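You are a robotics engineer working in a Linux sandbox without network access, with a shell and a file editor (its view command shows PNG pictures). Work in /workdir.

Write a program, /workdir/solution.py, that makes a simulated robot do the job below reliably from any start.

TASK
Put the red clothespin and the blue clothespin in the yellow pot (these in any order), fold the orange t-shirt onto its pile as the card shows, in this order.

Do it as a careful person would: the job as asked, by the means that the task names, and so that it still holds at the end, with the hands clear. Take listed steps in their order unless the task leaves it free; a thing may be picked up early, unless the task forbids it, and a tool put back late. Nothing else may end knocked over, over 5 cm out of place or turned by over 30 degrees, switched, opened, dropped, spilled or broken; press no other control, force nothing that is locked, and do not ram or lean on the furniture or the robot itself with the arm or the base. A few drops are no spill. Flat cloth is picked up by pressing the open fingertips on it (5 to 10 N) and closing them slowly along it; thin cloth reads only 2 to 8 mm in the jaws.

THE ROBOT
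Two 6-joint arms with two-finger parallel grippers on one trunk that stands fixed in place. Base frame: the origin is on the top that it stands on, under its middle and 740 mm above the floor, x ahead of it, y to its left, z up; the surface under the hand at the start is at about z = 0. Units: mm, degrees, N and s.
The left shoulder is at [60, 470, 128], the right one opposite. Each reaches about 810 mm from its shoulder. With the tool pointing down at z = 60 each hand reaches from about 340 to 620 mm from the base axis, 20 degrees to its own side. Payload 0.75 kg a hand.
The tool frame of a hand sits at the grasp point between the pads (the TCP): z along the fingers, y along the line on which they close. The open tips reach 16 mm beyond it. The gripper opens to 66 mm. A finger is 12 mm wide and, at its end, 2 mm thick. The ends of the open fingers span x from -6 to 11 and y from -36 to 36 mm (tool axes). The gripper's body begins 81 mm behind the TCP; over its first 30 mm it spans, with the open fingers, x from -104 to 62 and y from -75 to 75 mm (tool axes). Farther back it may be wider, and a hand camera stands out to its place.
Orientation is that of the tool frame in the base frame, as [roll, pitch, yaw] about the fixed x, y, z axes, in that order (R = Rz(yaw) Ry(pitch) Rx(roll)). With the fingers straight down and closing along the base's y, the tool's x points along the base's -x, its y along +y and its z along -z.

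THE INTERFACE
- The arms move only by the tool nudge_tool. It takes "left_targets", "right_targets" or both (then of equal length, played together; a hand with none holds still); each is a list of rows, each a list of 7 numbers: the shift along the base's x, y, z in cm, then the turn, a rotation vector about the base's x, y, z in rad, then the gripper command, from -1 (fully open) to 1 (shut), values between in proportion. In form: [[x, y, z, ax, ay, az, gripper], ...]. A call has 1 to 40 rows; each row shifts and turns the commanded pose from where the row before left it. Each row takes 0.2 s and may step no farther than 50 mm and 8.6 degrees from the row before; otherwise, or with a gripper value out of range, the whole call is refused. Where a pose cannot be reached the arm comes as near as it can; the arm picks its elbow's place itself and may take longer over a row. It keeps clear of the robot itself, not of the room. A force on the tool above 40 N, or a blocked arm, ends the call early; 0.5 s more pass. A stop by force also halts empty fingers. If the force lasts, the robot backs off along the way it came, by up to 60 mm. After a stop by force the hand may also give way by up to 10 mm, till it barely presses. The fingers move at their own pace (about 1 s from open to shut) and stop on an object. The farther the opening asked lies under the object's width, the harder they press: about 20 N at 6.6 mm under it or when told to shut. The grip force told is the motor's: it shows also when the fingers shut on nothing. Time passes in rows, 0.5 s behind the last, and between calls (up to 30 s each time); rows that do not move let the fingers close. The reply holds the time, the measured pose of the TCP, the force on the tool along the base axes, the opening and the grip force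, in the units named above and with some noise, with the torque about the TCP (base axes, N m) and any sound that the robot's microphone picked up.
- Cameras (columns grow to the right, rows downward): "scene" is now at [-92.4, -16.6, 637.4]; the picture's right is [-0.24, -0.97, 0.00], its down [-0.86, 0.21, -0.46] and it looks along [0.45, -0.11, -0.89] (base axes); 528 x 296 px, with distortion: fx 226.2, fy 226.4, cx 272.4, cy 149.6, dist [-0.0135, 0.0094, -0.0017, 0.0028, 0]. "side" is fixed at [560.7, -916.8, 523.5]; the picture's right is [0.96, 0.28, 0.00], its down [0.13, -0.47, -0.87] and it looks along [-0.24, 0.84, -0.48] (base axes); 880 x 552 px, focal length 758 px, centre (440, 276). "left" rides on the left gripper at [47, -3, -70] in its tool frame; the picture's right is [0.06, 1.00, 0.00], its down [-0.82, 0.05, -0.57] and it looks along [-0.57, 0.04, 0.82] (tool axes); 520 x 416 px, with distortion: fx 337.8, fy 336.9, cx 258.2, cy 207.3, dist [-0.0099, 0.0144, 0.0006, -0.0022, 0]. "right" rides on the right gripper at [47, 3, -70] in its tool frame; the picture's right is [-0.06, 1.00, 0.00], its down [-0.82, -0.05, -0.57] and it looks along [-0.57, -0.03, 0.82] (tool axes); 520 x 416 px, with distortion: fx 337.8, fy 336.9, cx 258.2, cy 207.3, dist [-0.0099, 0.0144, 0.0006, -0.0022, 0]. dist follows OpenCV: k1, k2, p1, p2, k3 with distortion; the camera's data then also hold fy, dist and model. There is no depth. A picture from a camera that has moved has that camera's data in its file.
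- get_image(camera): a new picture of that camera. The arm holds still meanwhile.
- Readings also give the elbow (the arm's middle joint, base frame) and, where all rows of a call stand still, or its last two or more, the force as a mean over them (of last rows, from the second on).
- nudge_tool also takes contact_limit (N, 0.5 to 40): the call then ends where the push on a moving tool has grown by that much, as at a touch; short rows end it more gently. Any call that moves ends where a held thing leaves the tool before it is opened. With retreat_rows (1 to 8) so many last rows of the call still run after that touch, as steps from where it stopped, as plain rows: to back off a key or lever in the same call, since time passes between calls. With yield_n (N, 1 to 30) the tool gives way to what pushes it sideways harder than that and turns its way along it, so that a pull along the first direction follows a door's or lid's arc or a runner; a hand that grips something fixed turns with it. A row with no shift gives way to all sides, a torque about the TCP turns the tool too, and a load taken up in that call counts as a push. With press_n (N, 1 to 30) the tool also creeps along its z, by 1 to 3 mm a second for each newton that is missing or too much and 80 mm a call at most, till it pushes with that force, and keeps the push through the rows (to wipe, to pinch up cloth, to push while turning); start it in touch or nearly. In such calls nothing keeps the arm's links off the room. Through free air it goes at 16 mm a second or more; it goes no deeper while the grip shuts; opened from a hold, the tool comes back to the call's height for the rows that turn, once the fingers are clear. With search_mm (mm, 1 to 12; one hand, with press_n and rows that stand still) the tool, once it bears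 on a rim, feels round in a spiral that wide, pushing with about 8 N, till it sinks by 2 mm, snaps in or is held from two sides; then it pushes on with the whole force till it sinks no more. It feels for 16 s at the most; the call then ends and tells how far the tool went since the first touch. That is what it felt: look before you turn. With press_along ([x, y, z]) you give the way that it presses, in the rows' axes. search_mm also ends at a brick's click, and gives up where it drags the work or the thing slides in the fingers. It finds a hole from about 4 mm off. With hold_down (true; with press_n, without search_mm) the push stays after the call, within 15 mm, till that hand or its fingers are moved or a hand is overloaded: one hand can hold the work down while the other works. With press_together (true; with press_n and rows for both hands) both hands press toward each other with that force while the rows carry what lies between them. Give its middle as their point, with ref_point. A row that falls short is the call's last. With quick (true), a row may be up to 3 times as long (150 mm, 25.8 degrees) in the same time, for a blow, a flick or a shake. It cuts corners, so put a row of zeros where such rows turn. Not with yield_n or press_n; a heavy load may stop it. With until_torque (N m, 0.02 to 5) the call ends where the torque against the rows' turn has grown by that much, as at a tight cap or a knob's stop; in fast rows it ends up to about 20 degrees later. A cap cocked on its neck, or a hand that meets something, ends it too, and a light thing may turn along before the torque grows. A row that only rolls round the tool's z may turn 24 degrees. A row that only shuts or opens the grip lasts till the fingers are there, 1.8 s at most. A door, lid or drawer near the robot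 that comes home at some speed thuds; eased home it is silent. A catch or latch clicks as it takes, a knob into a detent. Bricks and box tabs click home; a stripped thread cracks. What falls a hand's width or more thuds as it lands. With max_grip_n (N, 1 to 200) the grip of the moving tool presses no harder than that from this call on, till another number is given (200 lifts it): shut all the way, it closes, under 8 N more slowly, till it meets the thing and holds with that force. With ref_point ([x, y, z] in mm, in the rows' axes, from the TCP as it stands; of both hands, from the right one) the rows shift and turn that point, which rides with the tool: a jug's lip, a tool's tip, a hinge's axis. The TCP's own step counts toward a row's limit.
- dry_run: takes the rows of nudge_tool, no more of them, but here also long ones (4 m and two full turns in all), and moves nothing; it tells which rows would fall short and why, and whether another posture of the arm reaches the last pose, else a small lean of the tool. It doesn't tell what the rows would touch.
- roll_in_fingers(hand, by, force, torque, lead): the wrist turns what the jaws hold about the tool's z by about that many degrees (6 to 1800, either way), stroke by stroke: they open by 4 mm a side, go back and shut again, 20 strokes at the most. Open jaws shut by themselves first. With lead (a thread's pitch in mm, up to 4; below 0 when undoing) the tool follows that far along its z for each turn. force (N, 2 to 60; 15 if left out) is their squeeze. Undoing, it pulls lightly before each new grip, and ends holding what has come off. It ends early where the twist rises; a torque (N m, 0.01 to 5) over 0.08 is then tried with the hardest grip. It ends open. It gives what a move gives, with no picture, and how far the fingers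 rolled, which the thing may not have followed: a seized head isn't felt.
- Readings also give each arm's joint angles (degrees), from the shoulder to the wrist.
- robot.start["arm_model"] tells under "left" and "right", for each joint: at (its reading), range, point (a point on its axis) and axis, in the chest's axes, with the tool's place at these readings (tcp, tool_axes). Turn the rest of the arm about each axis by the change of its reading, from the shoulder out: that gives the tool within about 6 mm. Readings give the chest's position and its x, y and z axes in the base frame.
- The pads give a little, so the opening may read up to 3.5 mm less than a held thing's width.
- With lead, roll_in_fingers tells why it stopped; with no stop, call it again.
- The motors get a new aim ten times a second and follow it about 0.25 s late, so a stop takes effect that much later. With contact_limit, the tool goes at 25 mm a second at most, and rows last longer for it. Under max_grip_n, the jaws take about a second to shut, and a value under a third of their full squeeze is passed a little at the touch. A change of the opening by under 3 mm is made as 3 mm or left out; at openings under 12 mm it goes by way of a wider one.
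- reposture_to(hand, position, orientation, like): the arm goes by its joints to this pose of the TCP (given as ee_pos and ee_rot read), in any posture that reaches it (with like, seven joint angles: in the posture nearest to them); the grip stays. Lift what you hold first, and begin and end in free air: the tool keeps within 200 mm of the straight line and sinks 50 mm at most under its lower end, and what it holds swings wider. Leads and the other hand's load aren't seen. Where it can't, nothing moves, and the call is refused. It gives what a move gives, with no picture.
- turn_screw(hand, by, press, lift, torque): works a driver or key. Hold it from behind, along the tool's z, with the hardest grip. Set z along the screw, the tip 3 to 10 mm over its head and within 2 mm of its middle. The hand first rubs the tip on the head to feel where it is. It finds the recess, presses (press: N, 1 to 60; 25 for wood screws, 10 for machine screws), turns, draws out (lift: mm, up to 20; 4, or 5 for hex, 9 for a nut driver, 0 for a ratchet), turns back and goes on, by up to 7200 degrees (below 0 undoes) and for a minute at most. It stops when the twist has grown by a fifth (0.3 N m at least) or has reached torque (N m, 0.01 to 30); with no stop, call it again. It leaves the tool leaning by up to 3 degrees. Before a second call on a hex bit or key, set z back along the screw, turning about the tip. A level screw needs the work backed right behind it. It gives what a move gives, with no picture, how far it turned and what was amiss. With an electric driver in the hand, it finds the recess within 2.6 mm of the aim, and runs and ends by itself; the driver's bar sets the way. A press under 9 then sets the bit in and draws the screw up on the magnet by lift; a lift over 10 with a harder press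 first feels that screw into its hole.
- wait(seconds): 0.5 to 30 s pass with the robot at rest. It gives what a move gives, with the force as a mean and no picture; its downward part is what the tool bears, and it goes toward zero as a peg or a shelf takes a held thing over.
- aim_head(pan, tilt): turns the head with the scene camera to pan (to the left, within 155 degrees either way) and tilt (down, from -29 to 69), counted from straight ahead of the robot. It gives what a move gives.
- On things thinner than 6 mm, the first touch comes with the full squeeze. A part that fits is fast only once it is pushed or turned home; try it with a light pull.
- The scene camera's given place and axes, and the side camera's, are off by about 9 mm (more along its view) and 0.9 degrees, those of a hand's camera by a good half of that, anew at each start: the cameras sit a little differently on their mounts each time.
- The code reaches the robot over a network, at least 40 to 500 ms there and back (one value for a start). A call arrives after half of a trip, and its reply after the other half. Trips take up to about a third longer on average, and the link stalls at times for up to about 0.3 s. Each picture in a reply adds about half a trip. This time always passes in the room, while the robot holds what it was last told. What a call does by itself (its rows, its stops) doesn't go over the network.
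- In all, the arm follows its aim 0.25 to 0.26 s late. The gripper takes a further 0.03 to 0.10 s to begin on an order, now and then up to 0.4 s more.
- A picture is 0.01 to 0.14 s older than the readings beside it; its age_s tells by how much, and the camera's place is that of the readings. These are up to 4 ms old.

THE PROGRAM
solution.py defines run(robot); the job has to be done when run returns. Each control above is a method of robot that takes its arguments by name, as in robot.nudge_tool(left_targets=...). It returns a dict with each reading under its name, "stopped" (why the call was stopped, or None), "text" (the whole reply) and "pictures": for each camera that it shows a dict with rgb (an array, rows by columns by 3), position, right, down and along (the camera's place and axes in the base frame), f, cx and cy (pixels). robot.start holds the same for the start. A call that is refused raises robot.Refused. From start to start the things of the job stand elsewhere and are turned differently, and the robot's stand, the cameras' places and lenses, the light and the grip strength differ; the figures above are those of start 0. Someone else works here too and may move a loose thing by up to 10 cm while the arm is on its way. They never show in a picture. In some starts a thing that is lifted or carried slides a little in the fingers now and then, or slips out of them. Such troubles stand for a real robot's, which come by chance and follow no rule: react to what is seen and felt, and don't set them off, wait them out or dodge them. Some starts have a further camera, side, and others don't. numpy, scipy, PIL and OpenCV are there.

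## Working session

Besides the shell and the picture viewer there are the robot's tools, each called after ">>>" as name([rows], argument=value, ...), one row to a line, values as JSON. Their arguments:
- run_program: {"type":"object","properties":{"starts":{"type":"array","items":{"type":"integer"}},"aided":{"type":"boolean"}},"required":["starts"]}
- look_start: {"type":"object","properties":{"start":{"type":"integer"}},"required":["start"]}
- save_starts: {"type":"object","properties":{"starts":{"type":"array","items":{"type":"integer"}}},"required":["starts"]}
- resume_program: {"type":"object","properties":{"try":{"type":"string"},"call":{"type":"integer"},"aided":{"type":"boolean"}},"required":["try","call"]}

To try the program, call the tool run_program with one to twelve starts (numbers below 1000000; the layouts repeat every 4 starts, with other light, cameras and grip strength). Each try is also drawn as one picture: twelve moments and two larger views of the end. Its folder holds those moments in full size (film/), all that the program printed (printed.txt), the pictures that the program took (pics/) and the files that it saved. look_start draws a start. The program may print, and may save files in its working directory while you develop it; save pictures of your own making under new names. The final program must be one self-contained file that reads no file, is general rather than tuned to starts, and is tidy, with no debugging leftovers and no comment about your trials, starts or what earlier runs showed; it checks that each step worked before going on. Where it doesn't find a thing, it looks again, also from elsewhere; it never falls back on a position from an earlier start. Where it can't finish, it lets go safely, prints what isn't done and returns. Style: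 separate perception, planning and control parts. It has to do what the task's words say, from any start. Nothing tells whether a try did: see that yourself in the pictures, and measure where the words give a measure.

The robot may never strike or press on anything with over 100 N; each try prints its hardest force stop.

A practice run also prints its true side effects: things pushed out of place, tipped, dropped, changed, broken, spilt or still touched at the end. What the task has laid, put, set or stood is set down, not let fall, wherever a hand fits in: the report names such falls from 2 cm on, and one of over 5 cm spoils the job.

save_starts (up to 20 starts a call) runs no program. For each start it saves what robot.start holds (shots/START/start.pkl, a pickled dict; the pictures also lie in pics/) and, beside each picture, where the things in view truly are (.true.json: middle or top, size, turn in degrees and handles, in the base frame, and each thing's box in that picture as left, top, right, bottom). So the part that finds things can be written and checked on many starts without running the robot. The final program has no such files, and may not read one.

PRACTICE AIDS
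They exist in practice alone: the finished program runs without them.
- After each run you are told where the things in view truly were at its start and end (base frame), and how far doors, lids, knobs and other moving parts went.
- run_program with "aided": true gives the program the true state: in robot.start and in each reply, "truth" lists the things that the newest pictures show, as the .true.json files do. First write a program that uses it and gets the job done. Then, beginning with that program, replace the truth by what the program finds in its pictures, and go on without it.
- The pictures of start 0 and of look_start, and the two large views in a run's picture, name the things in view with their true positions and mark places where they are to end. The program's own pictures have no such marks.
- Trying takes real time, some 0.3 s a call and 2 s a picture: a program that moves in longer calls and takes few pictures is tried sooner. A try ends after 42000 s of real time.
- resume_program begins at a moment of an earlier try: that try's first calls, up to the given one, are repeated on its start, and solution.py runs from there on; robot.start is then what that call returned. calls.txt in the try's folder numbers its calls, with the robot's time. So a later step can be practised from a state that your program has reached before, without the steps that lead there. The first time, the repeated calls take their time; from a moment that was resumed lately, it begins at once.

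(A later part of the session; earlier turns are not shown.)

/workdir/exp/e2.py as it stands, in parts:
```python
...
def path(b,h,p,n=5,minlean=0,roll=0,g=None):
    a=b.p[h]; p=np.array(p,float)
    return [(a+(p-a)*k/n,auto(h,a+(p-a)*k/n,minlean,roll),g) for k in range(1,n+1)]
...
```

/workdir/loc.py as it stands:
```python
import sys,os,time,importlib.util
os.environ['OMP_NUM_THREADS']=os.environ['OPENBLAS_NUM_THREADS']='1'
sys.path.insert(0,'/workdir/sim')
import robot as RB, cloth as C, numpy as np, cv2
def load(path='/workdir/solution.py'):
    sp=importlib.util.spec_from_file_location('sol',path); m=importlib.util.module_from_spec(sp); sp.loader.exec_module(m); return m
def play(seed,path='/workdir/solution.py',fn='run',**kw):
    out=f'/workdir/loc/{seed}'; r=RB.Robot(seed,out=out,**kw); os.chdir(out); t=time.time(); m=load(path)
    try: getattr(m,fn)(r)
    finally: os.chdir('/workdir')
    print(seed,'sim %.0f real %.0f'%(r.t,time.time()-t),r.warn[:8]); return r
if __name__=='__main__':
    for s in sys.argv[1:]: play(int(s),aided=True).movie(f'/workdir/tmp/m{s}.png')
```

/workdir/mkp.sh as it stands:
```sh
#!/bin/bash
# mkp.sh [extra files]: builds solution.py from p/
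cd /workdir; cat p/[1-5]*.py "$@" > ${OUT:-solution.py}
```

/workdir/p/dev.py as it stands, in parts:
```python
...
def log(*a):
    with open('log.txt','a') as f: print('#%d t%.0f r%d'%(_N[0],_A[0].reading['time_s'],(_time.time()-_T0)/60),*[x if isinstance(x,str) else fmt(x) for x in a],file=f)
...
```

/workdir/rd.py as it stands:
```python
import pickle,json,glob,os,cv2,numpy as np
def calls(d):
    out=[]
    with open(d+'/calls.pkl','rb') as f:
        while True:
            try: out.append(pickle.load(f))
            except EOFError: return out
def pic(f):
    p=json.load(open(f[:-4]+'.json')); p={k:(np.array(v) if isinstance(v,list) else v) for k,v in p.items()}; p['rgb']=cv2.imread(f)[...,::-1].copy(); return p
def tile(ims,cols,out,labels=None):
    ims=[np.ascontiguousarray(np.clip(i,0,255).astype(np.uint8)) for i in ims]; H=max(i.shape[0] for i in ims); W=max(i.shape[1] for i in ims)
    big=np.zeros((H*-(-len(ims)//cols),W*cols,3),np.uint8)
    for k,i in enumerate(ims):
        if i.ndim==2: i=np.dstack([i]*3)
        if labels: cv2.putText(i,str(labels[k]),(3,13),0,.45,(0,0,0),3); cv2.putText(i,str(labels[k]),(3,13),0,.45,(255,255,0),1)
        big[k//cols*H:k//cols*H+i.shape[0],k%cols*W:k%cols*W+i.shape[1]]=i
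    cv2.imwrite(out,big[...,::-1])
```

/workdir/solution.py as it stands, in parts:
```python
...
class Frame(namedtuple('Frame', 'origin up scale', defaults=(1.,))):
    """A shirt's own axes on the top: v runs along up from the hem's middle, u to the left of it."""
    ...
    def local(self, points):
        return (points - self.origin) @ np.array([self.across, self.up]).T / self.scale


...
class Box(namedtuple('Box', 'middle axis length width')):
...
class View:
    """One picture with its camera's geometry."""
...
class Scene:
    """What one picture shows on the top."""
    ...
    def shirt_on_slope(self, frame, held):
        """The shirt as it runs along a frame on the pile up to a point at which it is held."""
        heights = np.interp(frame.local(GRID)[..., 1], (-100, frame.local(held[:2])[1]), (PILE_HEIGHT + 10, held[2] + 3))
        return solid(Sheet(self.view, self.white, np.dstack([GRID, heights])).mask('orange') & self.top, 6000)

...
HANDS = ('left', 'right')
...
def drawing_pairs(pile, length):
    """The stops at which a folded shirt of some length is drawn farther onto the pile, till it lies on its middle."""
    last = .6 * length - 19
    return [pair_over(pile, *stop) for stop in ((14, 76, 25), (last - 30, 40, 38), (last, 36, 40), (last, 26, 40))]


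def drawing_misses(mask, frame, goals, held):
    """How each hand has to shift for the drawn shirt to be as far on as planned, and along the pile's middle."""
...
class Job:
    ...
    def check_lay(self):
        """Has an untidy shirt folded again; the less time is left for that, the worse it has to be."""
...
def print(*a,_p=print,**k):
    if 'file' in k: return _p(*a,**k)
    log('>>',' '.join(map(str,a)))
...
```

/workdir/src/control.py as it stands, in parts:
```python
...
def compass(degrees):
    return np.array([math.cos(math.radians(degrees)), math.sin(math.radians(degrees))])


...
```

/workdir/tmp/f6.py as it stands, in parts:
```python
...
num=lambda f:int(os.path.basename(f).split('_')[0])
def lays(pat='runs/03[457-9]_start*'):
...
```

```bash
cd /workdir; ./mkp.sh; cat > tmp/f9.py <<'EOF'
import sys; sys.path.insert(0,'/workdir/tmp')
from f6 import *
import loc
M=loc.load('/workdir/solution.py')
for d,st,f,s,m,pile in lays('runs/035_start*'):
    F=[g for g in sorted(glob.glob(d+'/pics/*_scene.png'),key=num) if num(g)<=num(f)][-5:]; pile=M.Box(*pile); fr=M.Frame(pile.middle,pile.axis); txt=[]
    for g,pair in zip(F[:3],M.drawing_pairs(pile,203)):
        sc=M.Scene(M.View(pic(g)),480.); mk=sc.shirt_on_slope(fr,(pair['left'].at+pair['right'].at)/2); r=M.drawing_misses(mk,fr,pair,pair)
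        L,R=(fr.local(fr.origin+r[h][:2]) for h in HANDS); txt.append('aside %4.0f along %4.0f steer %4.1f'%(L[0],(L[1]+R[1])/2,(L[1]-R[1])/2))
    res=[]
    for t in (350,600,900):
        j=object.__new__(M.Job); j.pile=pile; j.neat=False; j.look=lambda:M.Scene(M.View(pic(f)),480.); j.arms=type('A',(),{'time':lambda s:t})()
        M.print=lambda *a:None
        try: j.check_lay(); res.append('neat' if j.neat else 'left')
        except M.Trouble: res.append('refold')
    print(st,' | '.join(txt),res)
EOF
./py tmp/f9.py; python3 -m pyflakes solution.py 2>/dev/null; awk 'length>130' solution.py | wc -l; grep -nE "truth|open\(|pickle|start[0-9]|run 0" solution.py; mkdir -p old/p037; cp p/*.py old/p037/; cp solution.py old/solution037.py; df -h /workdir | tail -1
```

```text
96 aside   -2 along   -8 steer -0.5 | aside   -0 along   -1 steer  0.0 | aside    0 along   -4 steer  0.0 ['neat', 'neat', 'neat']
97 aside   -4 along  -22 steer  0.0 | aside   -2 along   -3 steer  0.0 | aside    0 along   -0 steer  0.0 ['neat', 'neat', 'neat']
98 aside    7 along    4 steer  0.0 | aside    1 along   -0 steer  0.0 | aside   -2 along   -1 steer  0.0 ['neat', 'neat', 'neat']
98 aside   10 along   -3 steer  0.0 | aside    4 along    1 steer  0.0 | aside   -2 along    3 steer  0.0 ['refold', 'refold', 'left']
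99 aside    0 along  -11 steer  0.8 | aside    5 along   -7 steer  1.9 | aside    4 along   -1 steer  0.8 ['neat', 'neat', 'neat']
100 aside    1 along   -6 steer  1.7 | aside    4 along    6 steer  0.7 | aside    0 along    7 steer  0.0 ['neat', 'neat', 'neat']
101 aside   -1 along  -15 steer  0.0 | aside    3 along   -5 steer  1.8 | aside    4 along   -7 steer  1.5 ['neat', 'neat', 'neat']
101 aside   -1 along  -14 steer  0.0 | aside    1 along  -10 steer  0.0 | aside    1 along  -10 steer  0.0 ['neat', 'neat', 'neat']
102 aside    8 along    0 steer  0.0 | aside    2 along   -2 steer  0.0 | aside   -3 along   -4 steer  0.0 ['refold', 'refold', 'left']
102 aside   12 along    1 steer -2.6 | aside   -4 along    1 steer  0.0 | aside   -5 along   -4 steer  0.0 ['neat', 'neat', 'neat']
103 aside   -8 along   -7 steer  2.6 | aside    6 along   -6 steer  0.7 | aside    4 along   -9 steer  0.0 ['neat', 'neat', 'neat']
104 aside   -1 along   -2 steer  0.0 | aside    1 along   -1 steer  0.0 | aside    0 along   -4 steer  0.0 ['neat', 'neat', 'neat']
105 aside   -4 along  -15 steer  0.0 | aside    5 along    1 steer  3.7 | aside    7 along   -1 steer  2.5 ['neat', 'neat', 'neat']
106 aside   10 along   -4 steer  0.0 | aside   -0 along    1 steer  0.0 | aside   -7 along   -1 steer  0.0 ['neat', 'neat', 'neat']
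107 aside    2 along  -14 steer  0.0 | aside    0 along   -5 steer  1.4 | aside    1 along   -7 steer  0.0 ['neat', 'neat', 'neat']
0
/dev/vda        252G  3.2G   78G   4% /
```

>>> run_program(starts=[108,109,110,111,112,113,114,115,116,117,118,119])

```text
start 108: the simulator could not run this start; take another

start 109: the program ran to its end; ended at 434 s after 213 calls; force stops 0; side effects: none; picture: runs/037_start109/film.png
truly, at the start (base frame, mm): red clothespin middle [408.0, -382.0, 9.0], turned 75.0 degrees; yellow pot top [251.0, -377.0, 4.0], turned 71.0 degrees; blue clothespin middle [385.0, -325.0, 9.0], turned 90.0 degrees; orange t-shirt middle [284.0, -12.0, 34.0], its own corners (two of the hem, then the upper outer ends) [[278.0, -53.0, 1.0], [258.0, -3.0, 2.0], [277.0, 103.0, 1.0], [343.0, -50.0, 1.0]], the middle of its top edge [276.0, 24.0, 44.0], 18% lying open; pot middle [251.0, -377.0, 20.0], turned 71.0 degrees; folding card middle [-159.0, -24.0, 133.0], turned 90.0 degrees
truly, at the end (base frame, mm): red clothespin middle [248.0, -395.0, 13.0], turned 68.0 degrees; yellow pot top [251.0, -377.0, 4.0], turned 71.0 degrees; blue clothespin middle [263.0, -366.0, 13.0], turned 68.0 degrees; orange t-shirt middle [336.0, 414.0, 57.0], its own corners (two of the hem, then the upper outer ends) [[223.0, 425.0, 46.0], [251.0, 481.0, 50.0], [304.0, 486.0, 67.0], [279.0, 393.0, 62.0]], the middle of its top edge [236.0, 453.0, 57.0], 24% lying open; folded green t-shirt middle [324.0, 418.0, 31.0], turned 68.0 degrees; pot middle [251.0, -377.0, 20.0], turned 71.0 degrees; folded blue t-shirt middle [315.0, 417.0, 10.0], turned 68.0 degrees
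on the pile: size off by 13 mm, edges by 13 mm, sticking out by 11 mm
Done.

start 110: the program ran to its end; ended at 378 s after 219 calls; force stops 0; side effects: none; picture: runs/037_start110/film.png
truly, at the start (base frame, mm): red clothespin middle [404.0, -373.0, 9.0], turned 99.0 degrees; yellow pot top [251.0, -357.0, 4.0], turned 81.0 degrees; blue clothespin middle [386.0, -312.0, 9.0], turned 82.0 degrees; orange t-shirt middle [287.0, 14.0, 33.0], its own corners (two of the hem, then the upper outer ends) [[208.0, 7.0, 1.0], [280.0, 19.0, 1.0], [338.0, -85.0, 1.0], [233.0, 90.0, 1.0]], the middle of its top edge [373.0, -9.0, 5.0], 20% lying open; folded green t-shirt middle [369.0, 414.0, 31.0], turned 82.0 degrees; folded blue t-shirt middle [359.0, 417.0, 10.0], turned 79.0 degrees; pot middle [251.0, -357.0, 20.0], turned 81.0 degrees
truly, at the end (base frame, mm): red clothespin middle [244.0, -368.0, 13.0], turned 87.0 degrees; yellow pot top [251.0, -357.0, 4.0], turned 81.0 degrees; blue clothespin middle [255.0, -338.0, 13.0], turned 85.0 degrees; orange t-shirt middle [368.0, 432.0, 55.0], its own corners (two of the hem, then the upper outer ends) [[250.0, 353.0, 56.0], [298.0, 504.0, 48.0], [323.0, 502.0, 63.0], [283.0, 411.0, 55.0]], the middle of its top edge [260.0, 463.0, 43.0], 29% lying open; pot middle [251.0, -357.0, 20.0], turned 81.0 degrees; folded green t-shirt middle [362.0, 426.0, 31.0], turned 80.0 degrees; folded blue t-shirt middle [350.0, 431.0, 10.0], turned 80.0 degrees
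on the pile: size off by 19 mm, edges by 14 mm, sticking out by 14 mm
Done.

start 111: the program ran to its end; ended at 416 s after 219 calls; force stops 0; side effects: none; picture: runs/037_start111/film.png
truly, at the start (base frame, mm): red clothespin middle [345.0, -358.0, 9.0], turned 103.0 degrees; yellow pot top [180.0, -294.0, 4.0], turned 83.0 degrees; blue clothespin middle [332.0, -272.0, 9.0], turned 76.0 degrees; orange t-shirt middle [236.0, 62.0, 34.0], its own corners (two of the hem, then the upper outer ends) [[242.0, 103.0, 1.0], [262.0, 53.0, 2.0], [243.0, -53.0, 1.0], [177.0, 99.0, 1.0]], the middle of its top edge [244.0, 26.0, 44.0], 18% lying open; folded green t-shirt middle [334.0, 453.0, 31.0], turned 93.0 degrees; folded blue t-shirt middle [324.0, 448.0, 10.0], turned 90.0 degrees; pot middle [180.0, -294.0, 20.0], turned 83.0 degrees; filter tube middle [260.0, 578.0, -162.0], turned 90.0 degrees; pink tank middle [200.0, 412.0, -156.0], turned 90.0 degrees; pink tank lid middle [207.0, 498.0, -174.0], turned 90.0 degrees; level float middle [203.0, 574.0, -178.0], turned 90.0 degrees
truly, at the end (base frame, mm): red clothespin middle [177.0, -314.0, 13.0], turned 82.0 degrees; yellow pot top [180.0, -294.0, 4.0], turned 83.0 degrees; blue clothespin middle [179.0, -278.0, 13.0], turned 84.0 degrees; orange t-shirt middle [324.0, 469.0, 57.0], its own corners (two of the hem, then the upper outer ends) [[228.0, 407.0, 49.0], [226.0, 491.0, 51.0], [264.0, 524.0, 61.0], [265.0, 449.0, 70.0]], the middle of its top edge [215.0, 466.0, 48.0], 26% lying open; folded green t-shirt middle [324.0, 468.0, 31.0], turned 92.0 degrees; pot middle [180.0, -294.0, 20.0], turned 83.0 degrees; folded blue t-shirt middle [311.0, 463.0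, 10.0], turned 91.0 degrees
on the pile: size off by 7 mm, edges by 13 mm, sticking out by 13 mm
Done.

start 112: the simulator could not run this start; take another

start 113: the simulator could not run this start; take another

start 114: the simulator could not run this start; take another

start 115: the simulator could not run this start; take another

start 116: the program ran to its end; ended at 711 s after 373 calls; force stops 0; side effects: none; picture: runs/037_start116/film.png
truly, at the start (base frame, mm): red clothespin middle [393.0, -392.0, 9.0], turned 75.0 degrees; yellow pot top [259.0, -334.0, 4.0], turned 101.0 degrees; blue clothespin middle [389.0, -339.0, 9.0], turned 91.0 degrees; orange t-shirt middle [283.0, -14.0, 33.0], its own corners (two of the hem, then the upper outer ends) [[362.0, -7.0, 1.0], [290.0, -19.0, 1.0], [232.0, 85.0, 1.0], [337.0, -90.0, 1.0]], the middle of its top edge [197.0, 9.0, 5.0], 20% lying open; folded green t-shirt middle [298.0, 400.0, 31.0], turned 88.0 degrees; pot middle [259.0, -334.0, 20.0], turned 101.0 degrees; folded blue t-shirt middle [288.0, 399.0, 10.0], turned 85.0 degrees
truly, at the end (base frame, mm): red clothespin middle [261.0, -350.0, 13.0], turned 101.0 degrees; yellow pot top [259.0, -334.0, 4.0], turned 101.0 degrees; blue clothespin middle [255.0, -319.0, 13.0], turned 101.0 degrees; orange t-shirt middle [311.0, 421.0, 59.0], its own corners (two of the hem, then the upper outer ends) [[217.0, 356.0, 47.0], [251.0, 440.0, 55.0], [255.0, 494.0, 53.0], [245.0, 383.0, 69.0]], the middle of its top edge [193.0, 428.0, 43.0], 26% lying open; folded green t-shirt middle [301.0, 418.0, 31.0], turned 87.0 degrees; pot middle [259.0, -334.0, 20.0], turned 101.0 degrees; folded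 blue t-shirt middle [289.0, 415.0, 10.0], turned 87.0 degrees
truly, parts that move: green mailer left inner wall turns from 90 (shut) to 0 (open) degrees: 0 at the start, 0 to 0 on the way, 0 at the end; green mailer left wall top turns from 90 (shut) to 0 (open) degrees: 0 at the start, 0 to 0 on the way, 0 at the end; green mailer left front ear turns from 90 (shut) to 0 (open) degrees: -0 at the start, -0 to -0 on the way, -0 at the end; green mailer left outer wall turns from 90 (shut) to 0 (open) degrees: -0 at the start, -0 to -0 on the way, -0 at the end
on the pile: size off by 18 mm, edges by 21 mm, sticking out by 11 mm
trouble: the t-shirt does not lie neatly on the pile
on the pile: size off by 18 mm, edges by 16 mm, sticking out by 7 mm
Done.

start 117: the simulator could not run this start; take another

start 118: the program ran to its end; ended at 826 s after 391 calls; force stops 0; side effects: none; picture: runs/037_start118/film.png
truly, at the start (base frame, mm): red clothespin middle [405.0, -373.0, 9.0], turned 99.0 degrees; yellow pot top [251.0, -357.0, 4.0], turned 81.0 degrees; blue clothespin middle [386.0, -312.0, 9.0], turned 82.0 degrees; orange t-shirt middle [287.0, 14.0, 33.0], its own corners (two of the hem, then the upper outer ends) [[208.0, 7.0, 1.0], [280.0, 19.0, 1.0], [338.0, -85.0, 1.0], [233.0, 90.0, 1.0]], the middle of its top edge [373.0, -9.0, 5.0], 20% lying open; pot middle [251.0, -357.0, 20.0], turned 81.0 degrees
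truly, at the end (base frame, mm): red clothespin middle [253.0, -363.0, 13.0], turned 88.0 degrees; yellow pot top [252.0, -356.0, 4.0], turned 81.0 degrees; blue clothespin middle [251.0, -335.0, 13.0], turned 87.0 degrees; orange t-shirt middle [358.0, 436.0, 53.0], its own corners (two of the hem, then the upper outer ends) [[239.0, 372.0, 54.0], [291.0, 538.0, 52.0], [309.0, 518.0, 52.0], [293.0, 444.0, 63.0]], the middle of its top edge [248.0, 448.0, 43.0], 30% lying open; pot middle [252.0, -356.0, 20.0], turned 81.0 degrees; folded green t-shirt middle [345.0, 431.0, 31.0], turned 77.0 degrees; folded blue t-shirt middle [333.0, 435.0, 10.0], turned 77.0 degrees
on the pile: size off by 13 mm, edges by 7 mm, sticking out by 16 mm
trouble: the t-shirt does not lie neatly on the pile
trouble: stopped in row 14 (right hand): the held thing left the tool; the commanded pose is now the measured one
on the pile: size off by 24 mm, edges by 18 mm, sticking out by 18 mm
Not done: the t-shirt is not folded neatly on its pile

start 119: the simulator could not run this start; take another
```

```bash
cd /workdir; ls -la --time-style=full-iso runs | grep 037; for d in runs/037_start*; do echo $d $(ls $d | tr '\n' ' ') $(tail -1 $d/calls.txt 2>/dev/null); done; ls -la --time-style=full-iso runs/037_start118/pics | awk 'NR%40==4{print $6,$7,$9}'; ./py tmp/f1.py 037 | cut -c1-200; uptime; free -g; nproc
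```

```text
drwxr-xr-x   4 agent agent 4096 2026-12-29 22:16:39.454507460 +0000 037_start108
drwxr-xr-x   4 agent agent 4096 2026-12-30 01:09:54.590040626 +0000 037_start109
drwxr-xr-x   4 agent agent 4096 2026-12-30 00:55:53.310078407 +0000 037_start110
drwxr-xr-x   4 agent agent 4096 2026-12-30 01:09:53.182040690 +0000 037_start111
drwxr-xr-x   4 agent agent 4096 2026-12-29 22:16:51.594506915 +0000 037_start112
drwxr-xr-x   4 agent agent 4096 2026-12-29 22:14:38.842512877 +0000 037_start113
drwxr-xr-x   4 agent agent 4096 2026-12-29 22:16:49.658507002 +0000 037_start114
drwxr-xr-x   4 agent agent 4096 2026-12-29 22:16:19.410508360 +0000 037_start115
drwxr-xr-x   4 agent agent 4096 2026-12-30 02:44:03.469786942 +0000 037_start116
drwxr-xr-x   4 agent agent 4096 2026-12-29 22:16:33.010507750 +0000 037_start117
drwxr-xr-x   4 agent agent 4096 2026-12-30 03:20:54.509687646 +0000 037_start118
drwxr-xr-x   4 agent agent 4096 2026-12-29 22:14:38.302512901 +0000 037_start119
runs/037_start108 pics printed.txt solution.py
runs/037_start109 calls.txt film film.png pics printed.txt solution.py 213 433.1 s get_image
runs/037_start110 calls.txt film film.png pics printed.txt solution.py 219 377.9 s get_image
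runs/037_start111 calls.txt film film.png pics printed.txt solution.py 219 416.0 s get_image
runs/037_start112 pics printed.txt solution.py
runs/037_start113 pics printed.txt solution.py
runs/037_start114 pics printed.txt solution.py
runs/037_start115 pics printed.txt solution.py
runs/037_start116 calls.txt film film.png pics printed.txt solution.py 373 710.8 s get_image
runs/037_start117 pics printed.txt solution.py
runs/037_start118 calls.txt film film.png pics printed.txt solution.py 391 825.5 s get_image
runs/037_start119 pics printed.txt solution.py
1970-01-01 00:00:00.000000000 000_left.json
1970-01-01 00:00:00.000000000 063_right.json
1970-01-01 00:00:00.000000000 170_scene.json
1970-01-01 00:00:00.000000000 266_scene.json
1970-01-01 00:00:00.000000000 376_scene.json
109 223_scene.png faults [15. 14. 10.] out L/R/end/collar [1. 4. 2. 3.] box 203x162 ext [166. 208.] pile frame [ 80. 112.] [ -93. -108.] turn 6.2
110 228_scene.png faults [16. 11. 14.] out L/R/end/collar [ 4. 14.  4.  3.] box 225x189 ext [207. 231.] pile frame [ 98. 116.] [-104. -124.] turn -4.6
111 228_scene.png faults [ 6. 12. 13.] out L/R/end/collar [ 3. 10.  4.  7.] box 224x178 ext [190. 235.] pile frame [ 92. 109.] [ -99. -126.] turn -0.1
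116 179_scene.png faults [18. 20. 11.] out L/R/end/collar [ 4. 11.  5. 10.] box 241x184 ext [199. 256.] pile frame [ 96. 117.] [-103. -139.] turn 0.3
116 382_scene.png faults [18. 14.  7.] out L/R/end/collar [2. 2. 3. 7.] box 246x180 ext [185. 256.] pile frame [ 96. 123.] [ -91. -133.] turn 1.4
118 400_scene.png faults [22. 17. 19.] out L/R/end/collar [ 3. 18.  5. 15.] box 224x196 ext [217. 244.] pile frame [102. 124.] [-113. -122.] turn -2.8
 03:23:18 up 19:21,  0 users,  load average: 0.71, 0.22, 0.08
               total        used        free      shared  buff/cache   available
Mem:               3           0           3           0           0           3
Swap:              0           0           0
2
```

View /workdir/tmp/a.png

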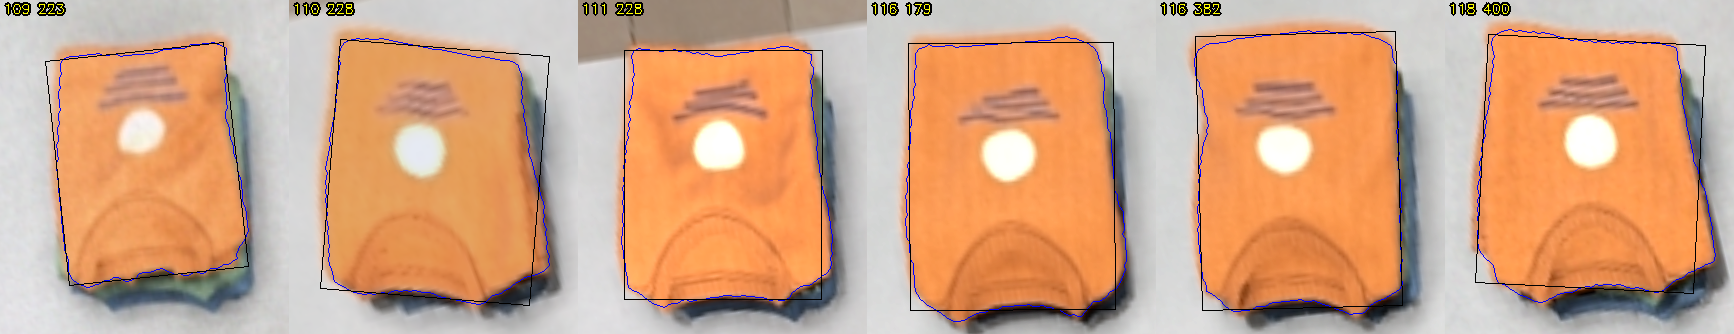

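```bash
cd /workdir; head -c 300 runs/037_start108/printed.txt runs/037_start113/printed.txt; ls runs/037_start108/pics | wc -l; cat > tmp/g1.py <<'EOF'
from dv import *
for d in sorted(glob.glob('runs/034_start*')+glob.glob('runs/030_start*')+glob.glob('runs/029_start*')+glob.glob('runs/036_start*'),key=lambda s:int(s.split('start')[1])):
    st=int(d.split('start')[1])
    if not os.path.exists(d+'/log.txt'): continue
    L=open(d+'/log.txt').read().splitlines(); out=[]
    for l in L:
        w=l.split(); m=re.search(r' T(\[\S+)',l)
        if not m or w[3] not in('strip','packet','on'): continue
        T=np.array(eval(m[1]),float)
        if w[3]=='on':
            b=re.findall(r'box\((\[\S+\]) (-?\d+)',l)[-1]; fr=Frame(np.array(eval(b[0]),float),compass(float(b[1]))); loc=fr.local(T)
        else: loc=(T-T[4])*(1,-1)
        out.append('%s h0(%4.0f,%4.0f) h1(%4.0f,%4.0f) s2 %4.0f s3 %4.0f'%(w[3][:2],*loc[0],*loc[1],loc[2,0],loc[3,0]))
    if any(o.startswith('on') for o in out):
        i=[k for k,o in enumerate(out) if o.startswith('on')][0]; print(d[5:8],st,'L%d'%(st%4),' | '.join(out[max(i-2,0):i+1]))
EOF
./py tmp/g1.py
```

```text
==> runs/037_start108/printed.txt <==

==> runs/037_start113/printed.txt <==
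46
029 60 L0 st h0(  13,-410) h1( -17,-414) s2   64 s3  -43 | pa h0(   4, -92) h1(   4, -79) s2   75 s3  -41 | on h0( -16, -84) h1(  37, -73) s2   79 s3   -5
029 62 L2 st h0( -59,-403) h1( -74,-409) s2   52 s3  -38 | pa h0( -18, -98) h1( -24, -87) s2   51 s3  -38 | on h0( -54, -76) h1(  77, -76) s2   76 s3  -35
029 63 L3 st h0(  -9,-418) h1( -14,-411) s2   43 s3  -57 | pa h0( -26,-105) h1(  -8, -97) s2   44 s3  -56 | on h0( -32, -77) h1(  26, -60) s2   65 s3  -26
029 64 L0 st h0(  13,-410) h1( -22,-405) s2   57 s3  -20 | pa h0(  14, -99) h1(  -9, -91) s2   57 s3  -19 | on h0( -27, -83) h1(  53, -86) s2   61 s3  -10
029 66 L2 st h0(  -6,-404) h1( -56,-410) s2   37 s3  -39 | pa h0(  16, -97) h1( -22, -91) s2   35 s3  -38 | on h0( -39, -79) h1(  27, -76) s2   50 s3  -32
029 68 L0 st h0(  -6,-408) h1( -31,-411) s2   44 s3  -39 | pa h0(   5, -88) h1(  -2, -80) s2   49 s3  -39 | on h0(  13, -75) h1(  73, -77) s2   85 s3    1
029 69 L1 st h0(  -4,-413) h1( -23,-411) s2   53 s3  -37 | pa h0(  -2, -91) h1(  -6, -60) s2   57 s3  -35 | on h0( -20, -88) h1(  50, -65) s2   78 s3  -16
029 70 L2 st h0(  -3,-404) h1( -36,-408) s2   39 s3  -71 | pa h0(   7, -81) h1( -12, -69) s2   37 s3  -69 | on h0( -41, -82) h1(  41, -79) s2   58 s3  -57
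030 72 L0 st h0(  16,-415) h1(  17,-419) s2   68 s3  -21 | pa h0(   0, -93) h1(  26, -86) s2   73 s3  -18 | on h0( -35, -96) h1(  32, -82) s2   70 s3  -15
030 74 L2 st h0( -39,-412) h1( -64,-409) s2   52 s3   17 | pa h0(   5,-113) h1(  27,-101) s2   49 s3   19 | on h0( -54, -89) h1(  20, -93) s2   51 s3  -14
030 75 L3 st h0(  17,-415) h1(  19,-396) s2   55 s3   18 | pa h0(   1, -85) h1(  23, -71) s2   64 s3   20 | on h0( -66,-106) h1(  49, -92) s2   61 s3   13
030 77 L1 st h0(  47,-411) h1(  48,-409) s2   52 s3  -36 | pa h0(  -1, -84) h1(  10, -79) s2   54 s3  -35 | on h0( -29, -90) h1(  41, -76) s2   73 s3  -14
030 78 L2 st h0(   9,-416) h1( -21,-412) s2   58 s3  -19 | pa h0(  25, -88) h1(  16, -81) s2   62 s3  -15 | on h0( -55,-100) h1(  51, -94) s2   51 s3  -25
030 79 L3 st h0(  -3,-418) h1( -18,-408) s2   35 s3   12 | pa h0(  -5, -96) h1(   2, -78) s2   39 s3   12 | on h0( -32, -97) h1(  38, -75) s2   55 s3   27
030 80 L0 st h0( -31,-420) h1( -27,-418) s2   49 s3  -11 | pa h0( -26, -89) h1(  -1, -91) s2   51 s3  -10 | on h0( -70,-101) h1(  21,-104) s2   60 s3  -13
030 81 L1 st h0( -21,-421) h1( -13,-407) s2   47 s3  -53 | pa h0( -34, -95) h1( -21, -84) s2   50 s3  -51 | on h0( -42, -98) h1(  32, -92) s2   74 s3  -20
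030 82 L2 st h0( -21,-411) h1( -17,-419) s2   47 s3  -12 | pa h0(  -7, -67) h1(  26, -70) s2   48 s3  -10 | on h0( -83, -82) h1(  69, -85) s2   62 s3  -13
030 83 L3 st h0(  -5,-413) h1(   8,-410) s2   48 s3   -3 | pa h0( -14, -75) h1(  27, -82) s2   50 s3   -1 | on h0( -43, -98) h1(  42, -79) s2   42 s3    2
034 86 L2 st h0( -29,-418) h1( -30,-412) s2   62 s3   -2 | pa h0( -15, -93) h1(   4, -92) s2   68 s3    1 | on h0( -87,-103) h1(  26, -97) s2   79 s3   -6
034 87 L3 st h0(  27,-409) h1(   1,-410) s2   56 s3  -37 | pa h0(   2, -73) h1(   4, -63) s2   61 s3  -33 | on h0( -24, -81) h1(  37, -84) s2   71 s3  -18
034 88 L0 st h0(  -3,-416) h1(   0,-416) s2   56 s3  -36 | pa h0(  -6, -75) h1(   8, -76) s2   55 s3  -34 | on h0( -54, -95) h1(  49, -99) s2   69 s3  -21
034 89 L1 st h0(  27,-414) h1(  14,-412) s2   58 s3  -23 | pa h0(  -3, -82) h1(   7, -78) s2   61 s3  -18 | on h0( -33,-105) h1(  58, -80) s2   66 s3   -6
034 91 L3 st h0( -22,-419) h1( -23,-408) s2   59 s3   25 | pa h0( -13, -94) h1(   6, -75) s2   63 s3   26 | on h0( -62,-107) h1(  20, -89) s2   62 s3   34
034 92 L0 st h0( -31,-414) h1( -16,-411) s2   51 s3  -30 | pa h0( -22, -83) h1(  16, -80) s2   53 s3  -28 | on h0( -40, -90) h1(  39, -90) s2   69 s3   -3
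034 93 L1 st h0(   3,-417) h1(   0,-413) s2   60 s3  -35 | pa h0( -12,-100) h1(   1, -95) s2   65 s3  -30 | on h0( -43, -92) h1(   8, -66) s2   61 s3  -33
034 94 L2 st h0(  -5,-414) h1( -23,-408) s2   72 s3    4 | pa h0( -13, -76) h1(  -2, -47) s2   69 s3    4 | on h0( -58, -70) h1(  41, -79) s2   77 s3   -4
034 95 L3 st h0( -45,-417) h1( -25,-415) s2   48 s3   -9 | pa h0( -35, -83) h1(  11, -84) s2   50 s3   -8 | on h0( -46,-100) h1(  59, -92) s2   60 s3   -5
036 102 L2 on h0( -64, -96) h1(  56, -80) s2   77 s3  -14
```

```bash
cd /workdir; cat > tmp/g2.py <<'EOF'
from dv import *
R=[]
for d in sorted(glob.glob('runs/034_start*')+glob.glob('runs/030_start*')+glob.glob('runs/029_start*'),key=lambda s:(int(s.split('start')[1])%4,int(s.split('start')[1]))):
    st=int(d.split('start')[1])
    if not os.path.exists(d+'/log.txt'): continue
    L=open(d+'/log.txt').read().splitlines(); on=[i for i,l in enumerate(L) if ' on pile ' in l]
    if not on: continue
    i=on[0]; T=lambda l:np.array(eval(re.search(r' T(\[\S+)',l)[1]),float)
    b=re.findall(r'box\((\[\S+\]) (-?\d+)',L[i])[-1]; fr=Frame(np.array(eval(b[0]),float),compass(float(b[1]))); loc=fr.local(T(L[i]))
    pj=[k for k in range(i) if ' pinched ' in L[k]]; pk=[l for l in L[:i] if ' packet ' in l][-1]; sp=[l for l in L[:i] if ' strip ' in l][-1]; P=T(pk); S=T(sp)
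    g=lambda l:[float(x) for x in re.findall(r' g(\d+\.\d)',l)]; z=lambda l:[float(x) for x in re.findall(r'[lr] \[-?\d+,-?\d+,(-?\d+)\]',l)]
    row=[loc[1,0]-loc[0,0],loc[0,0],loc[1,0],*g(L[pj[-1]]),*z(L[pj[-1]]),*g(L[pj[-2]]),P[1,0]-P[0,0],S[1,0]-S[0,0],(P[:2,1].mean()-P[4,1]),loc[:2,1].mean()-loc[4,1],fr.origin[0],fr.origin[1],float(b[1])]
    R.append(row); print(d[5:8],st,'L%d'%(st%4),' '.join('%6.1f'%x for x in row))
N='open h0 h1 gL gR zL zR hemgL hemgR pkgap stgap hemv hemlen px py pyaw'.split(); print('         ',' '.join('%6s'%n for n in N)); C=np.corrcoef(np.array(R).T)
for j in range(3): print('%-9s'%N[j],' '.join('%6.2f'%x for x in C[j]))
EOF
./py tmp/g2.py; cat exp/h36.py exp/e36.py exp/m102.py
```

```text
029 60 L0   52.9  -15.9   37.0    5.4    5.4   10.0   10.0    3.1    3.1    0.0  -30.0   85.5   40.6  281.0  134.0   -4.0
029 64 L0   80.0  -26.9   53.1    7.5    8.4    9.0   10.0    3.6    3.5  -23.0  -35.0   95.0   29.8  280.0  135.0   -4.0
029 68 L0   60.2   12.9   73.1    4.8    6.5   10.0   12.0    3.6    3.6   -7.0  -25.0   84.0   41.9  280.0  152.0   -7.0
030 72 L0   67.1  -34.8   32.3    6.8    6.2    8.0   13.0    3.4    2.8   26.0    1.0   89.5   27.5  280.0  135.0   -4.0
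030 80 L0   91.1  -70.1   21.0    6.5    6.5   11.0   10.0    3.4    4.2   25.0    4.0   90.0   10.3  280.0  132.0   -5.0
034 88 L0  103.2  -54.2   49.0    7.5    6.0    8.0   12.0    3.8    3.0   14.0    3.0   75.5   14.6  276.0  137.0   -6.0
034 92 L0   79.3  -40.0   39.3    7.0    7.8   10.0   11.0    3.1    3.5   38.0   15.0   81.5   11.9  279.0  133.0   -5.0
029 69 L1   69.3  -19.7   49.6    6.9    6.6   16.0   13.0    3.3    3.3   -4.0  -19.0   75.5   33.9  256.0  137.0   -5.0
030 77 L1   69.8  -28.5   41.3    7.7    7.0   15.0   12.0    3.2    3.5   11.0    1.0   81.5   30.0  253.0  136.0   -6.0
030 81 L1   73.8  -41.7   32.1    7.8    8.2   14.0   12.0    3.5    3.1   13.0    8.0   89.5    0.1  256.0  135.0   -5.0
034 89 L1   90.7  -33.0   57.7    7.3    6.4   17.0   14.0    3.3    3.3   10.0  -13.0   80.0   11.7  256.0  137.0   -7.0
034 93 L1   51.0  -42.9    8.1    7.8    6.3   13.0   13.0    3.1    3.4   13.0   -3.0   97.5   30.1  252.0  135.0   -6.0
029 62 L2  131.0  -54.0   76.9    4.7    6.5    5.0    6.0    3.1    3.1   -6.0  -15.0   92.5   27.5  308.0  155.0  -14.0
029 66 L2   66.7  -39.2   27.5    5.1    6.1    9.0    6.0    3.0    3.4  -38.0  -50.0   94.0   30.1  315.0  164.0  -14.0
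029 70 L2   82.0  -40.9   41.0    6.9    5.0    7.0    6.0    4.1    3.5  -19.0  -33.0   75.0   15.9  308.0  147.0  -14.0
030 74 L2   73.6  -53.5   20.1    4.8    8.2    7.0    2.0    3.5    2.8   22.0  -25.0  107.0  -10.5  308.0  146.0  -16.0
030 78 L2  106.1  -54.8   51.3    6.6    7.8    6.0    5.0    3.3    3.8   -9.0  -30.0   84.5   14.0  311.0  137.0  -15.0
030 82 L2  152.8  -83.4   69.4    4.4    4.8    5.0    4.0    3.3    3.5   33.0    4.0   68.5   32.6  308.0  142.0  -14.0
034 86 L2  113.7  -87.5   26.3    5.6    5.3    5.0    8.0    3.5    3.7   19.0   -1.0   92.5    6.2  308.0  133.0  -14.0
034 94 L2   99.1  -58.2   40.9    5.8    7.0    9.0    7.0    3.2    3.5   11.0  -18.0   61.5   38.5  307.0  137.0  -15.0
029 63 L3   57.7  -31.8   25.9    5.8    5.8   12.0   11.0    3.1    3.1   18.0   -5.0  101.0   50.2  315.0  159.0  -10.0
030 75 L3  115.2  -66.4   48.8    6.7    5.0   12.0   13.0    3.4    3.4   22.0    2.0   78.0   11.9  318.0  136.0  -10.0
030 79 L3   69.4  -31.6   37.8    6.4    4.6   12.0   12.0    3.1    3.3    7.0  -15.0   87.0   24.2  319.0  135.0   -9.0
030 83 L3   84.5  -42.7   41.8    7.3    5.6   12.0   14.0    3.0    4.0   41.0   13.0   78.5   25.7  312.0  135.0  -10.0
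034 87 L3   61.0  -24.0   37.0    7.7    6.5   14.0   13.0    3.2    3.1    2.0  -26.0   68.0   26.8  322.0  133.0   -7.0
034 91 L3   82.4  -62.5   19.9    8.3    6.7   10.0   14.0    3.2    3.7   19.0   -1.0   84.5   18.2  317.0  133.0  -10.0
034 95 L3  104.8  -45.7   59.1    6.3    6.0   10.0   15.0    3.4    2.9   46.0   20.0   83.5   14.0  312.0  132.0  -12.0
            open     h0     h1     gL     gR     zL     zR  hemgL  hemgR  pkgap  stgap   hemv hemlen     px     py   pyaw
open        1.00  -0.74   0.53  -0.31  -0.20  -0.54  -0.36   0.15   0.18   0.26   0.29  -0.32  -0.27   0.32  -0.05  -0.52
h0         -0.74   1.00   0.18   0.10   0.17   0.49   0.38  -0.05  -0.25  -0.39  -0.37   0.04   0.48  -0.35   0.19   0.52
h1          0.53   0.18   1.00  -0.33  -0.09  -0.17  -0.06   0.16  -0.06  -0.11  -0.04  -0.42   0.21   0.03   0.16  -0.11

# ---- experiment harness: from 035_start102 @143
LIMIT[0]=9000
def measure(job,tag):
    s=job.look(); m=s.shirt_on_pile(); p=job.pile; fr=Frame(p.middle,p.axis); E=np.array([edges_at(m,fr,v=v) for v in (85,45,0,-45,-80)])
    t=TRUTH.get('orange t-shirt'); g=TRUTH.get('folded green t-shirt'); T=''
    if t and g:
        f=Frame(np.array(g['centre'][:2]),compass(g['yaw']-90)); T='corners %s hem %s neck %s top %d'%(fmt(f.local(np.array(t['corners'])[:,:2])),fmt(f.local(np.array(t['own_corners'])[:2,:2])),fmt(f.local(np.array(t['neck'][:2]))),t['top_z'])
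    log('MEASURE',tag,'right',E[:,0],'left',E[:,1],'faults',lay_faults(m,p),T)
    a,c=np.mgrid[150:-150:-.9,130:-130:-.9]; Q=p.middle+a[...,None]*p.axis+c[...,None]*turned(p.axis)
    cv2.imwrite('m_%s.png'%tag,np.clip(s.view.sample(s.view.rgb,np.insert(Q,2,58,-1))/s.white*215,0,255).astype(np.uint8)[...,::-1])
    return m
def close_look(job,tag):
    a=job.arms; p=job.pile; inward=turned(p.axis); at=p.middle-45*p.axis-150*inward
    a.move({'right':[stance('right',at,130,heading(inward),25*inward,OPENING)]},spin=60)
    cv2.imwrite('c_%s.png'%tag,np.asarray(a.picture('right')['rgb'])[...,::-1]); a.park(['right'])
def tuck(job,v,u,height,lean,gap,feel=[None]):
    a=job.arms; p=job.pile; fr=Frame(p.middle,p.axis); inward=fr.across; hand='right'; yaw=yaw_for(hand,fr.place(u,v),p.axis)
    pose=lambda uu,z: stance(hand,fr.place(uu,v),z,yaw,lean*inward,gap)
    a.move({hand:[pose(-150,140),pose(-150,20)]},spin=60); z0=a.feel_top(hand); z=z0+height+SAG*norm(fr.place(u,v)-SHOULDER[hand][:2])
    a.move({hand:[pose(-150,z),pose(-130,z),pose(u,z)]},speed=80); log('tucked',z0,fr.local(a.at(hand)[:2]),hands()); snap('right')
    a.move({hand:[pose(-135,z),pose(-140,150)]},speed=120); a.park([hand])
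def start(robot):
    job=Job(robot); a=job.arms; _A[0]=a; a.aim={h:parked(h) for h in HANDS}
    if CAMERA is None:
        job.calibrate(); log('CAMERA',str(job.camera[0].round(2).tolist()),str(Rotation.from_matrix(job.camera[1]).as_rotvec().round(5).tolist()),job.edge)
    else: job.camera=(np.array(CAMERA[0]),spun(CAMERA[1])); job.edge=CAMERA[2]
    marks=object.__new__(Landmarks); marks.marks,marks.normals=MARKS,NORMALS
    frame=marks.track(job.shirt(2,12)[1],GUESS,CHEST_PRINT[1])
    try: job.lay_on_pile(marks,frame)
    except Trouble as e: log('trouble',str(e))
    return job
def run(robot):
    try: experiment(robot)
    except Stop: log('TIME')
    except Exception:
        import traceback; log('CRASH',traceback.format_exc())
CAMERA=None
def experiment(robot):
    job=start(robot); measure(job,'0'); close_look(job,'0')
    tuck(job,-60,-94,30,0,50.); measure(job,'1')
    tuck(job,-60,-82,46,0,50.); measure(job,'2'); close_look(job,'2')

MARKS=np.array([[-82.1, 143.6], [-80.3, 147.6], [-80.5, 151.4], [-80.7, 155.3], [-80.9, 159.2], [-81.0, 163.2], [-81.2, 167.2], [-79.4, 171.3], [-79.6, 175.1], [-79.8, 179.0], [-80.0, 182.9], [-80.2, 186.7], [-80.4, 190.7], [-80.6, 194.7], [-80.8, 198.6], [-81.0, 202.6], [-81.1, 206.6], [-79.4, 210.6], [-79.6, 214.4], [-79.8, 218.3], [-79.9, 222.2], [-80.1, 226.1], [-80.3, 230.1], [-80.5, 234.0], [-80.7, 237.9], [-80.9, 241.9], [-81.1, 246.0], [-79.3, 249.9], [-79.5, 253.8], [-79.7, 257.7], [-79.9, 261.6], [-80.1, 265.5], [-80.2, 269.4], [-80.4, 273.4], [-80.6, 277.3], [-80.8, 281.2], [-81.0, 285.1], [-81.2, 289.1], [-81.4, 293.0], [-81.6, 296.9], [-81.7, 300.8], [-81.9, 304.7], [-82.1, 308.5], [-84.3, 312.3], [-84.5, 316.4], [-84.7, 320.4], [-84.8, 324.3], [-85.0, 328.2], [-85.2, 332.2], [-85.4, 336.1], [-85.6, 340.0], [-85.8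, 343.9], [-86.0, 347.9], [-86.2, 351.8], [-86.4, 355.7], [-86.5, 359.6], [-86.7, 363.6], [-86.9, 367.5], [-87.1, 371.5], [-87.3, 375.5], [-85.5, 379.5], [-85.7, 383.3], [-85.9, 387.2], [-86.1, 391.2], [-86.3, 395.3], [-84.5, 399.3], [-84.7, 403.3], [-82.8, 407.5], [-80.9, 411.8], [-76.8, 414.1], [-72.9, 416.3], [-69.1, 418.4], [-65.3, 420.6], [-61.5, 422.7], [-57.7, 424.9], [-53.6, 427.1], [-49.3, 427.3], [-45.0, 425.5], [-40.9, 423.7], [-37.0, 421.9], [-33.0, 420.2], [-29.0, 418.4], [-25.1, 418.6], [-21.2, 416.9], [-17.3, 417.1], [-13.4, 417.2], [-9.4, 415.5], [-5.5, 415.7], [-1.5, 415.8], [2.5, 414.1], [6.2, 414.3], [10.0, 414.4], [13.9, 416.6], [17.9, 416.8], [21.8, 417.0], [25.5, 417.1], [29.3, 419.2], [33.1, 421.4], [36.9, 423.5], [40.9, 425.7], [45.0, 426.0], [49.1, 426.2], [53.3, 426.3], [57.7, 422.4], [61.7, 418.7], [65.6, 417.0], [69.5, 415.3], [-76.7, 31.5], [-76.9, 35.4], [-77.1, 39.4], [-77.3, 43.3], [-77.4, 47.2], [-77.6, 51.1], [-77.8, 55.1], [-78.0, 59.0], [-78.2, 62.9], [-78.4, 66.9], [-78.6, 70.8], [-78.8, 74.7], [-78.9, 78.6], [-79.1, 82.6], [-79.3, 86.5], [-79.5, 90.4], [-79.7, 94.3], [-79.9, 98.3], [-80.1, 102.2], [-80.3, 106.1], [-80.5, 110.0], [-80.6, 114.0], [-80.8, 117.9], [-81.0, 121.8], [-81.2, 125.7], [-81.4, 129.7], [-81.6, 133.6], [-81.8, 137.6], [-82.0, 141.6]]); NORMALS=np.array([[-0.99, 0.15], [-1.0, 0.1], [-1.0, -0.0], [-1.0, -0.04], [-1.0, -0.04], [-1.0, 0.0], [-0.99, 0.11], [-0.99, 0.14], [-1.0, 0.04], [-1.0, -0.03], [-1.0, -0.06], [-1.0, -0.09], [-1.0, -0.09], [-1.0, -0.01], [-1.0, 0.02], [-1.0, 0.06], [-0.99, 0.15], [-1.0, 0.1], [-1.0, -0.0], [-1.0, -0.04], [-1.0, -0.05], [-1.0, -0.05], [-1.0, -0.05], [-1.0, -0.05], [-1.0, -0.03], [-1.0, 0.05], [-0.99, 0.15], [-1.0, 0.1], [-1.0, -0.0], [-1.0, -0.04], [-1.0, -0.05], [-1.0, -0.05], [-1.0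, -0.05], [-1.0, -0.05], [-1.0, -0.05], [-1.0, -0.05], [-1.0, -0.05], [-1.0, -0.05], [-1.0, -0.05], [-1.0, -0.05], [-1.0, -0.05], [-1.0, -0.09], [-0.98, -0.19], [-0.97, -0.24], [-0.99, -0.15], [-1.0, -0.07], [-1.0, -0.05], [-1.0, -0.05], [-1.0, -0.05], [-1.0, -0.05], [-1.0, -0.05], [-1.0, -0.05], [-1.0, -0.05], [-1.0, -0.05], [-1.0, -0.05], [-1.0, -0.05], [-1.0, -0.05], [-1.0, -0.03], [-1.0, 0.05], [-0.99, 0.15], [-1.0, 0.1], [-1.0, -0.0], [-1.0, -0.02], [-1.0, 0.05], [-0.99, 0.16], [-0.98, 0.2], [-0.97, 0.25], [-0.92, 0.39], [-0.74, 0.67], [-0.51, 0.86], [-0.46, 0.89], [-0.49, 0.87], [-0.5, 0.86], [-0.53, 0.85], [-0.51, 0.86], [-0.24, 0.97], [0.14, 0.99], [0.42, 0.91], [0.43, 0.9], [0.37, 0.93], [0.3, 0.95], [0.27, 0.96], [0.24, 0.97], [0.13, 0.99], [0.09, 1.0], [0.15, 0.99], [0.12, 0.99], [0.09, 1.0], [0.15, 0.99], [0.08, 1.0], [-0.09, 1.0], [-0.23, 0.97], [-0.2, 0.98], [-0.11, 0.99], [-0.15, 0.99], [-0.31, 0.95], [-0.42, 0.91], [-0.41, 0.91], [-0.42, 0.91], [-0.33, 0.94], [-0.14, 0.99], [0.09, 1.0], [0.37, 0.93], [0.6, 0.8], [0.53, 0.85], [0.43, 0.9], [0.28, 0.96], [-1.0, -0.05], [-1.0, -0.05], [-1.0, -0.05], [-1.0, -0.05], [-1.0, -0.05], [-1.0, -0.05], [-1.0, -0.05], [-1.0, -0.05], [-1.0, -0.05], [-1.0, -0.05], [-1.0, -0.05], [-1.0, -0.05], [-1.0, -0.05], [-1.0, -0.05], [-1.0, -0.05], [-1.0, -0.05], [-1.0, -0.05], [-1.0, -0.05], [-1.0, -0.05], [-1.0, -0.05], [-1.0, -0.05], [-1.0, -0.05], [-1.0, -0.05], [-1.0, -0.05], [-1.0, -0.05], [-1.0, -0.05], [-1.0, -0.04], [-1.0, 0.0], [-0.99, 0.11]]); GUESS=Frame(np.array([265.4, 210.2]),np.array([0.0312, -0.9995]),1.0176)
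```

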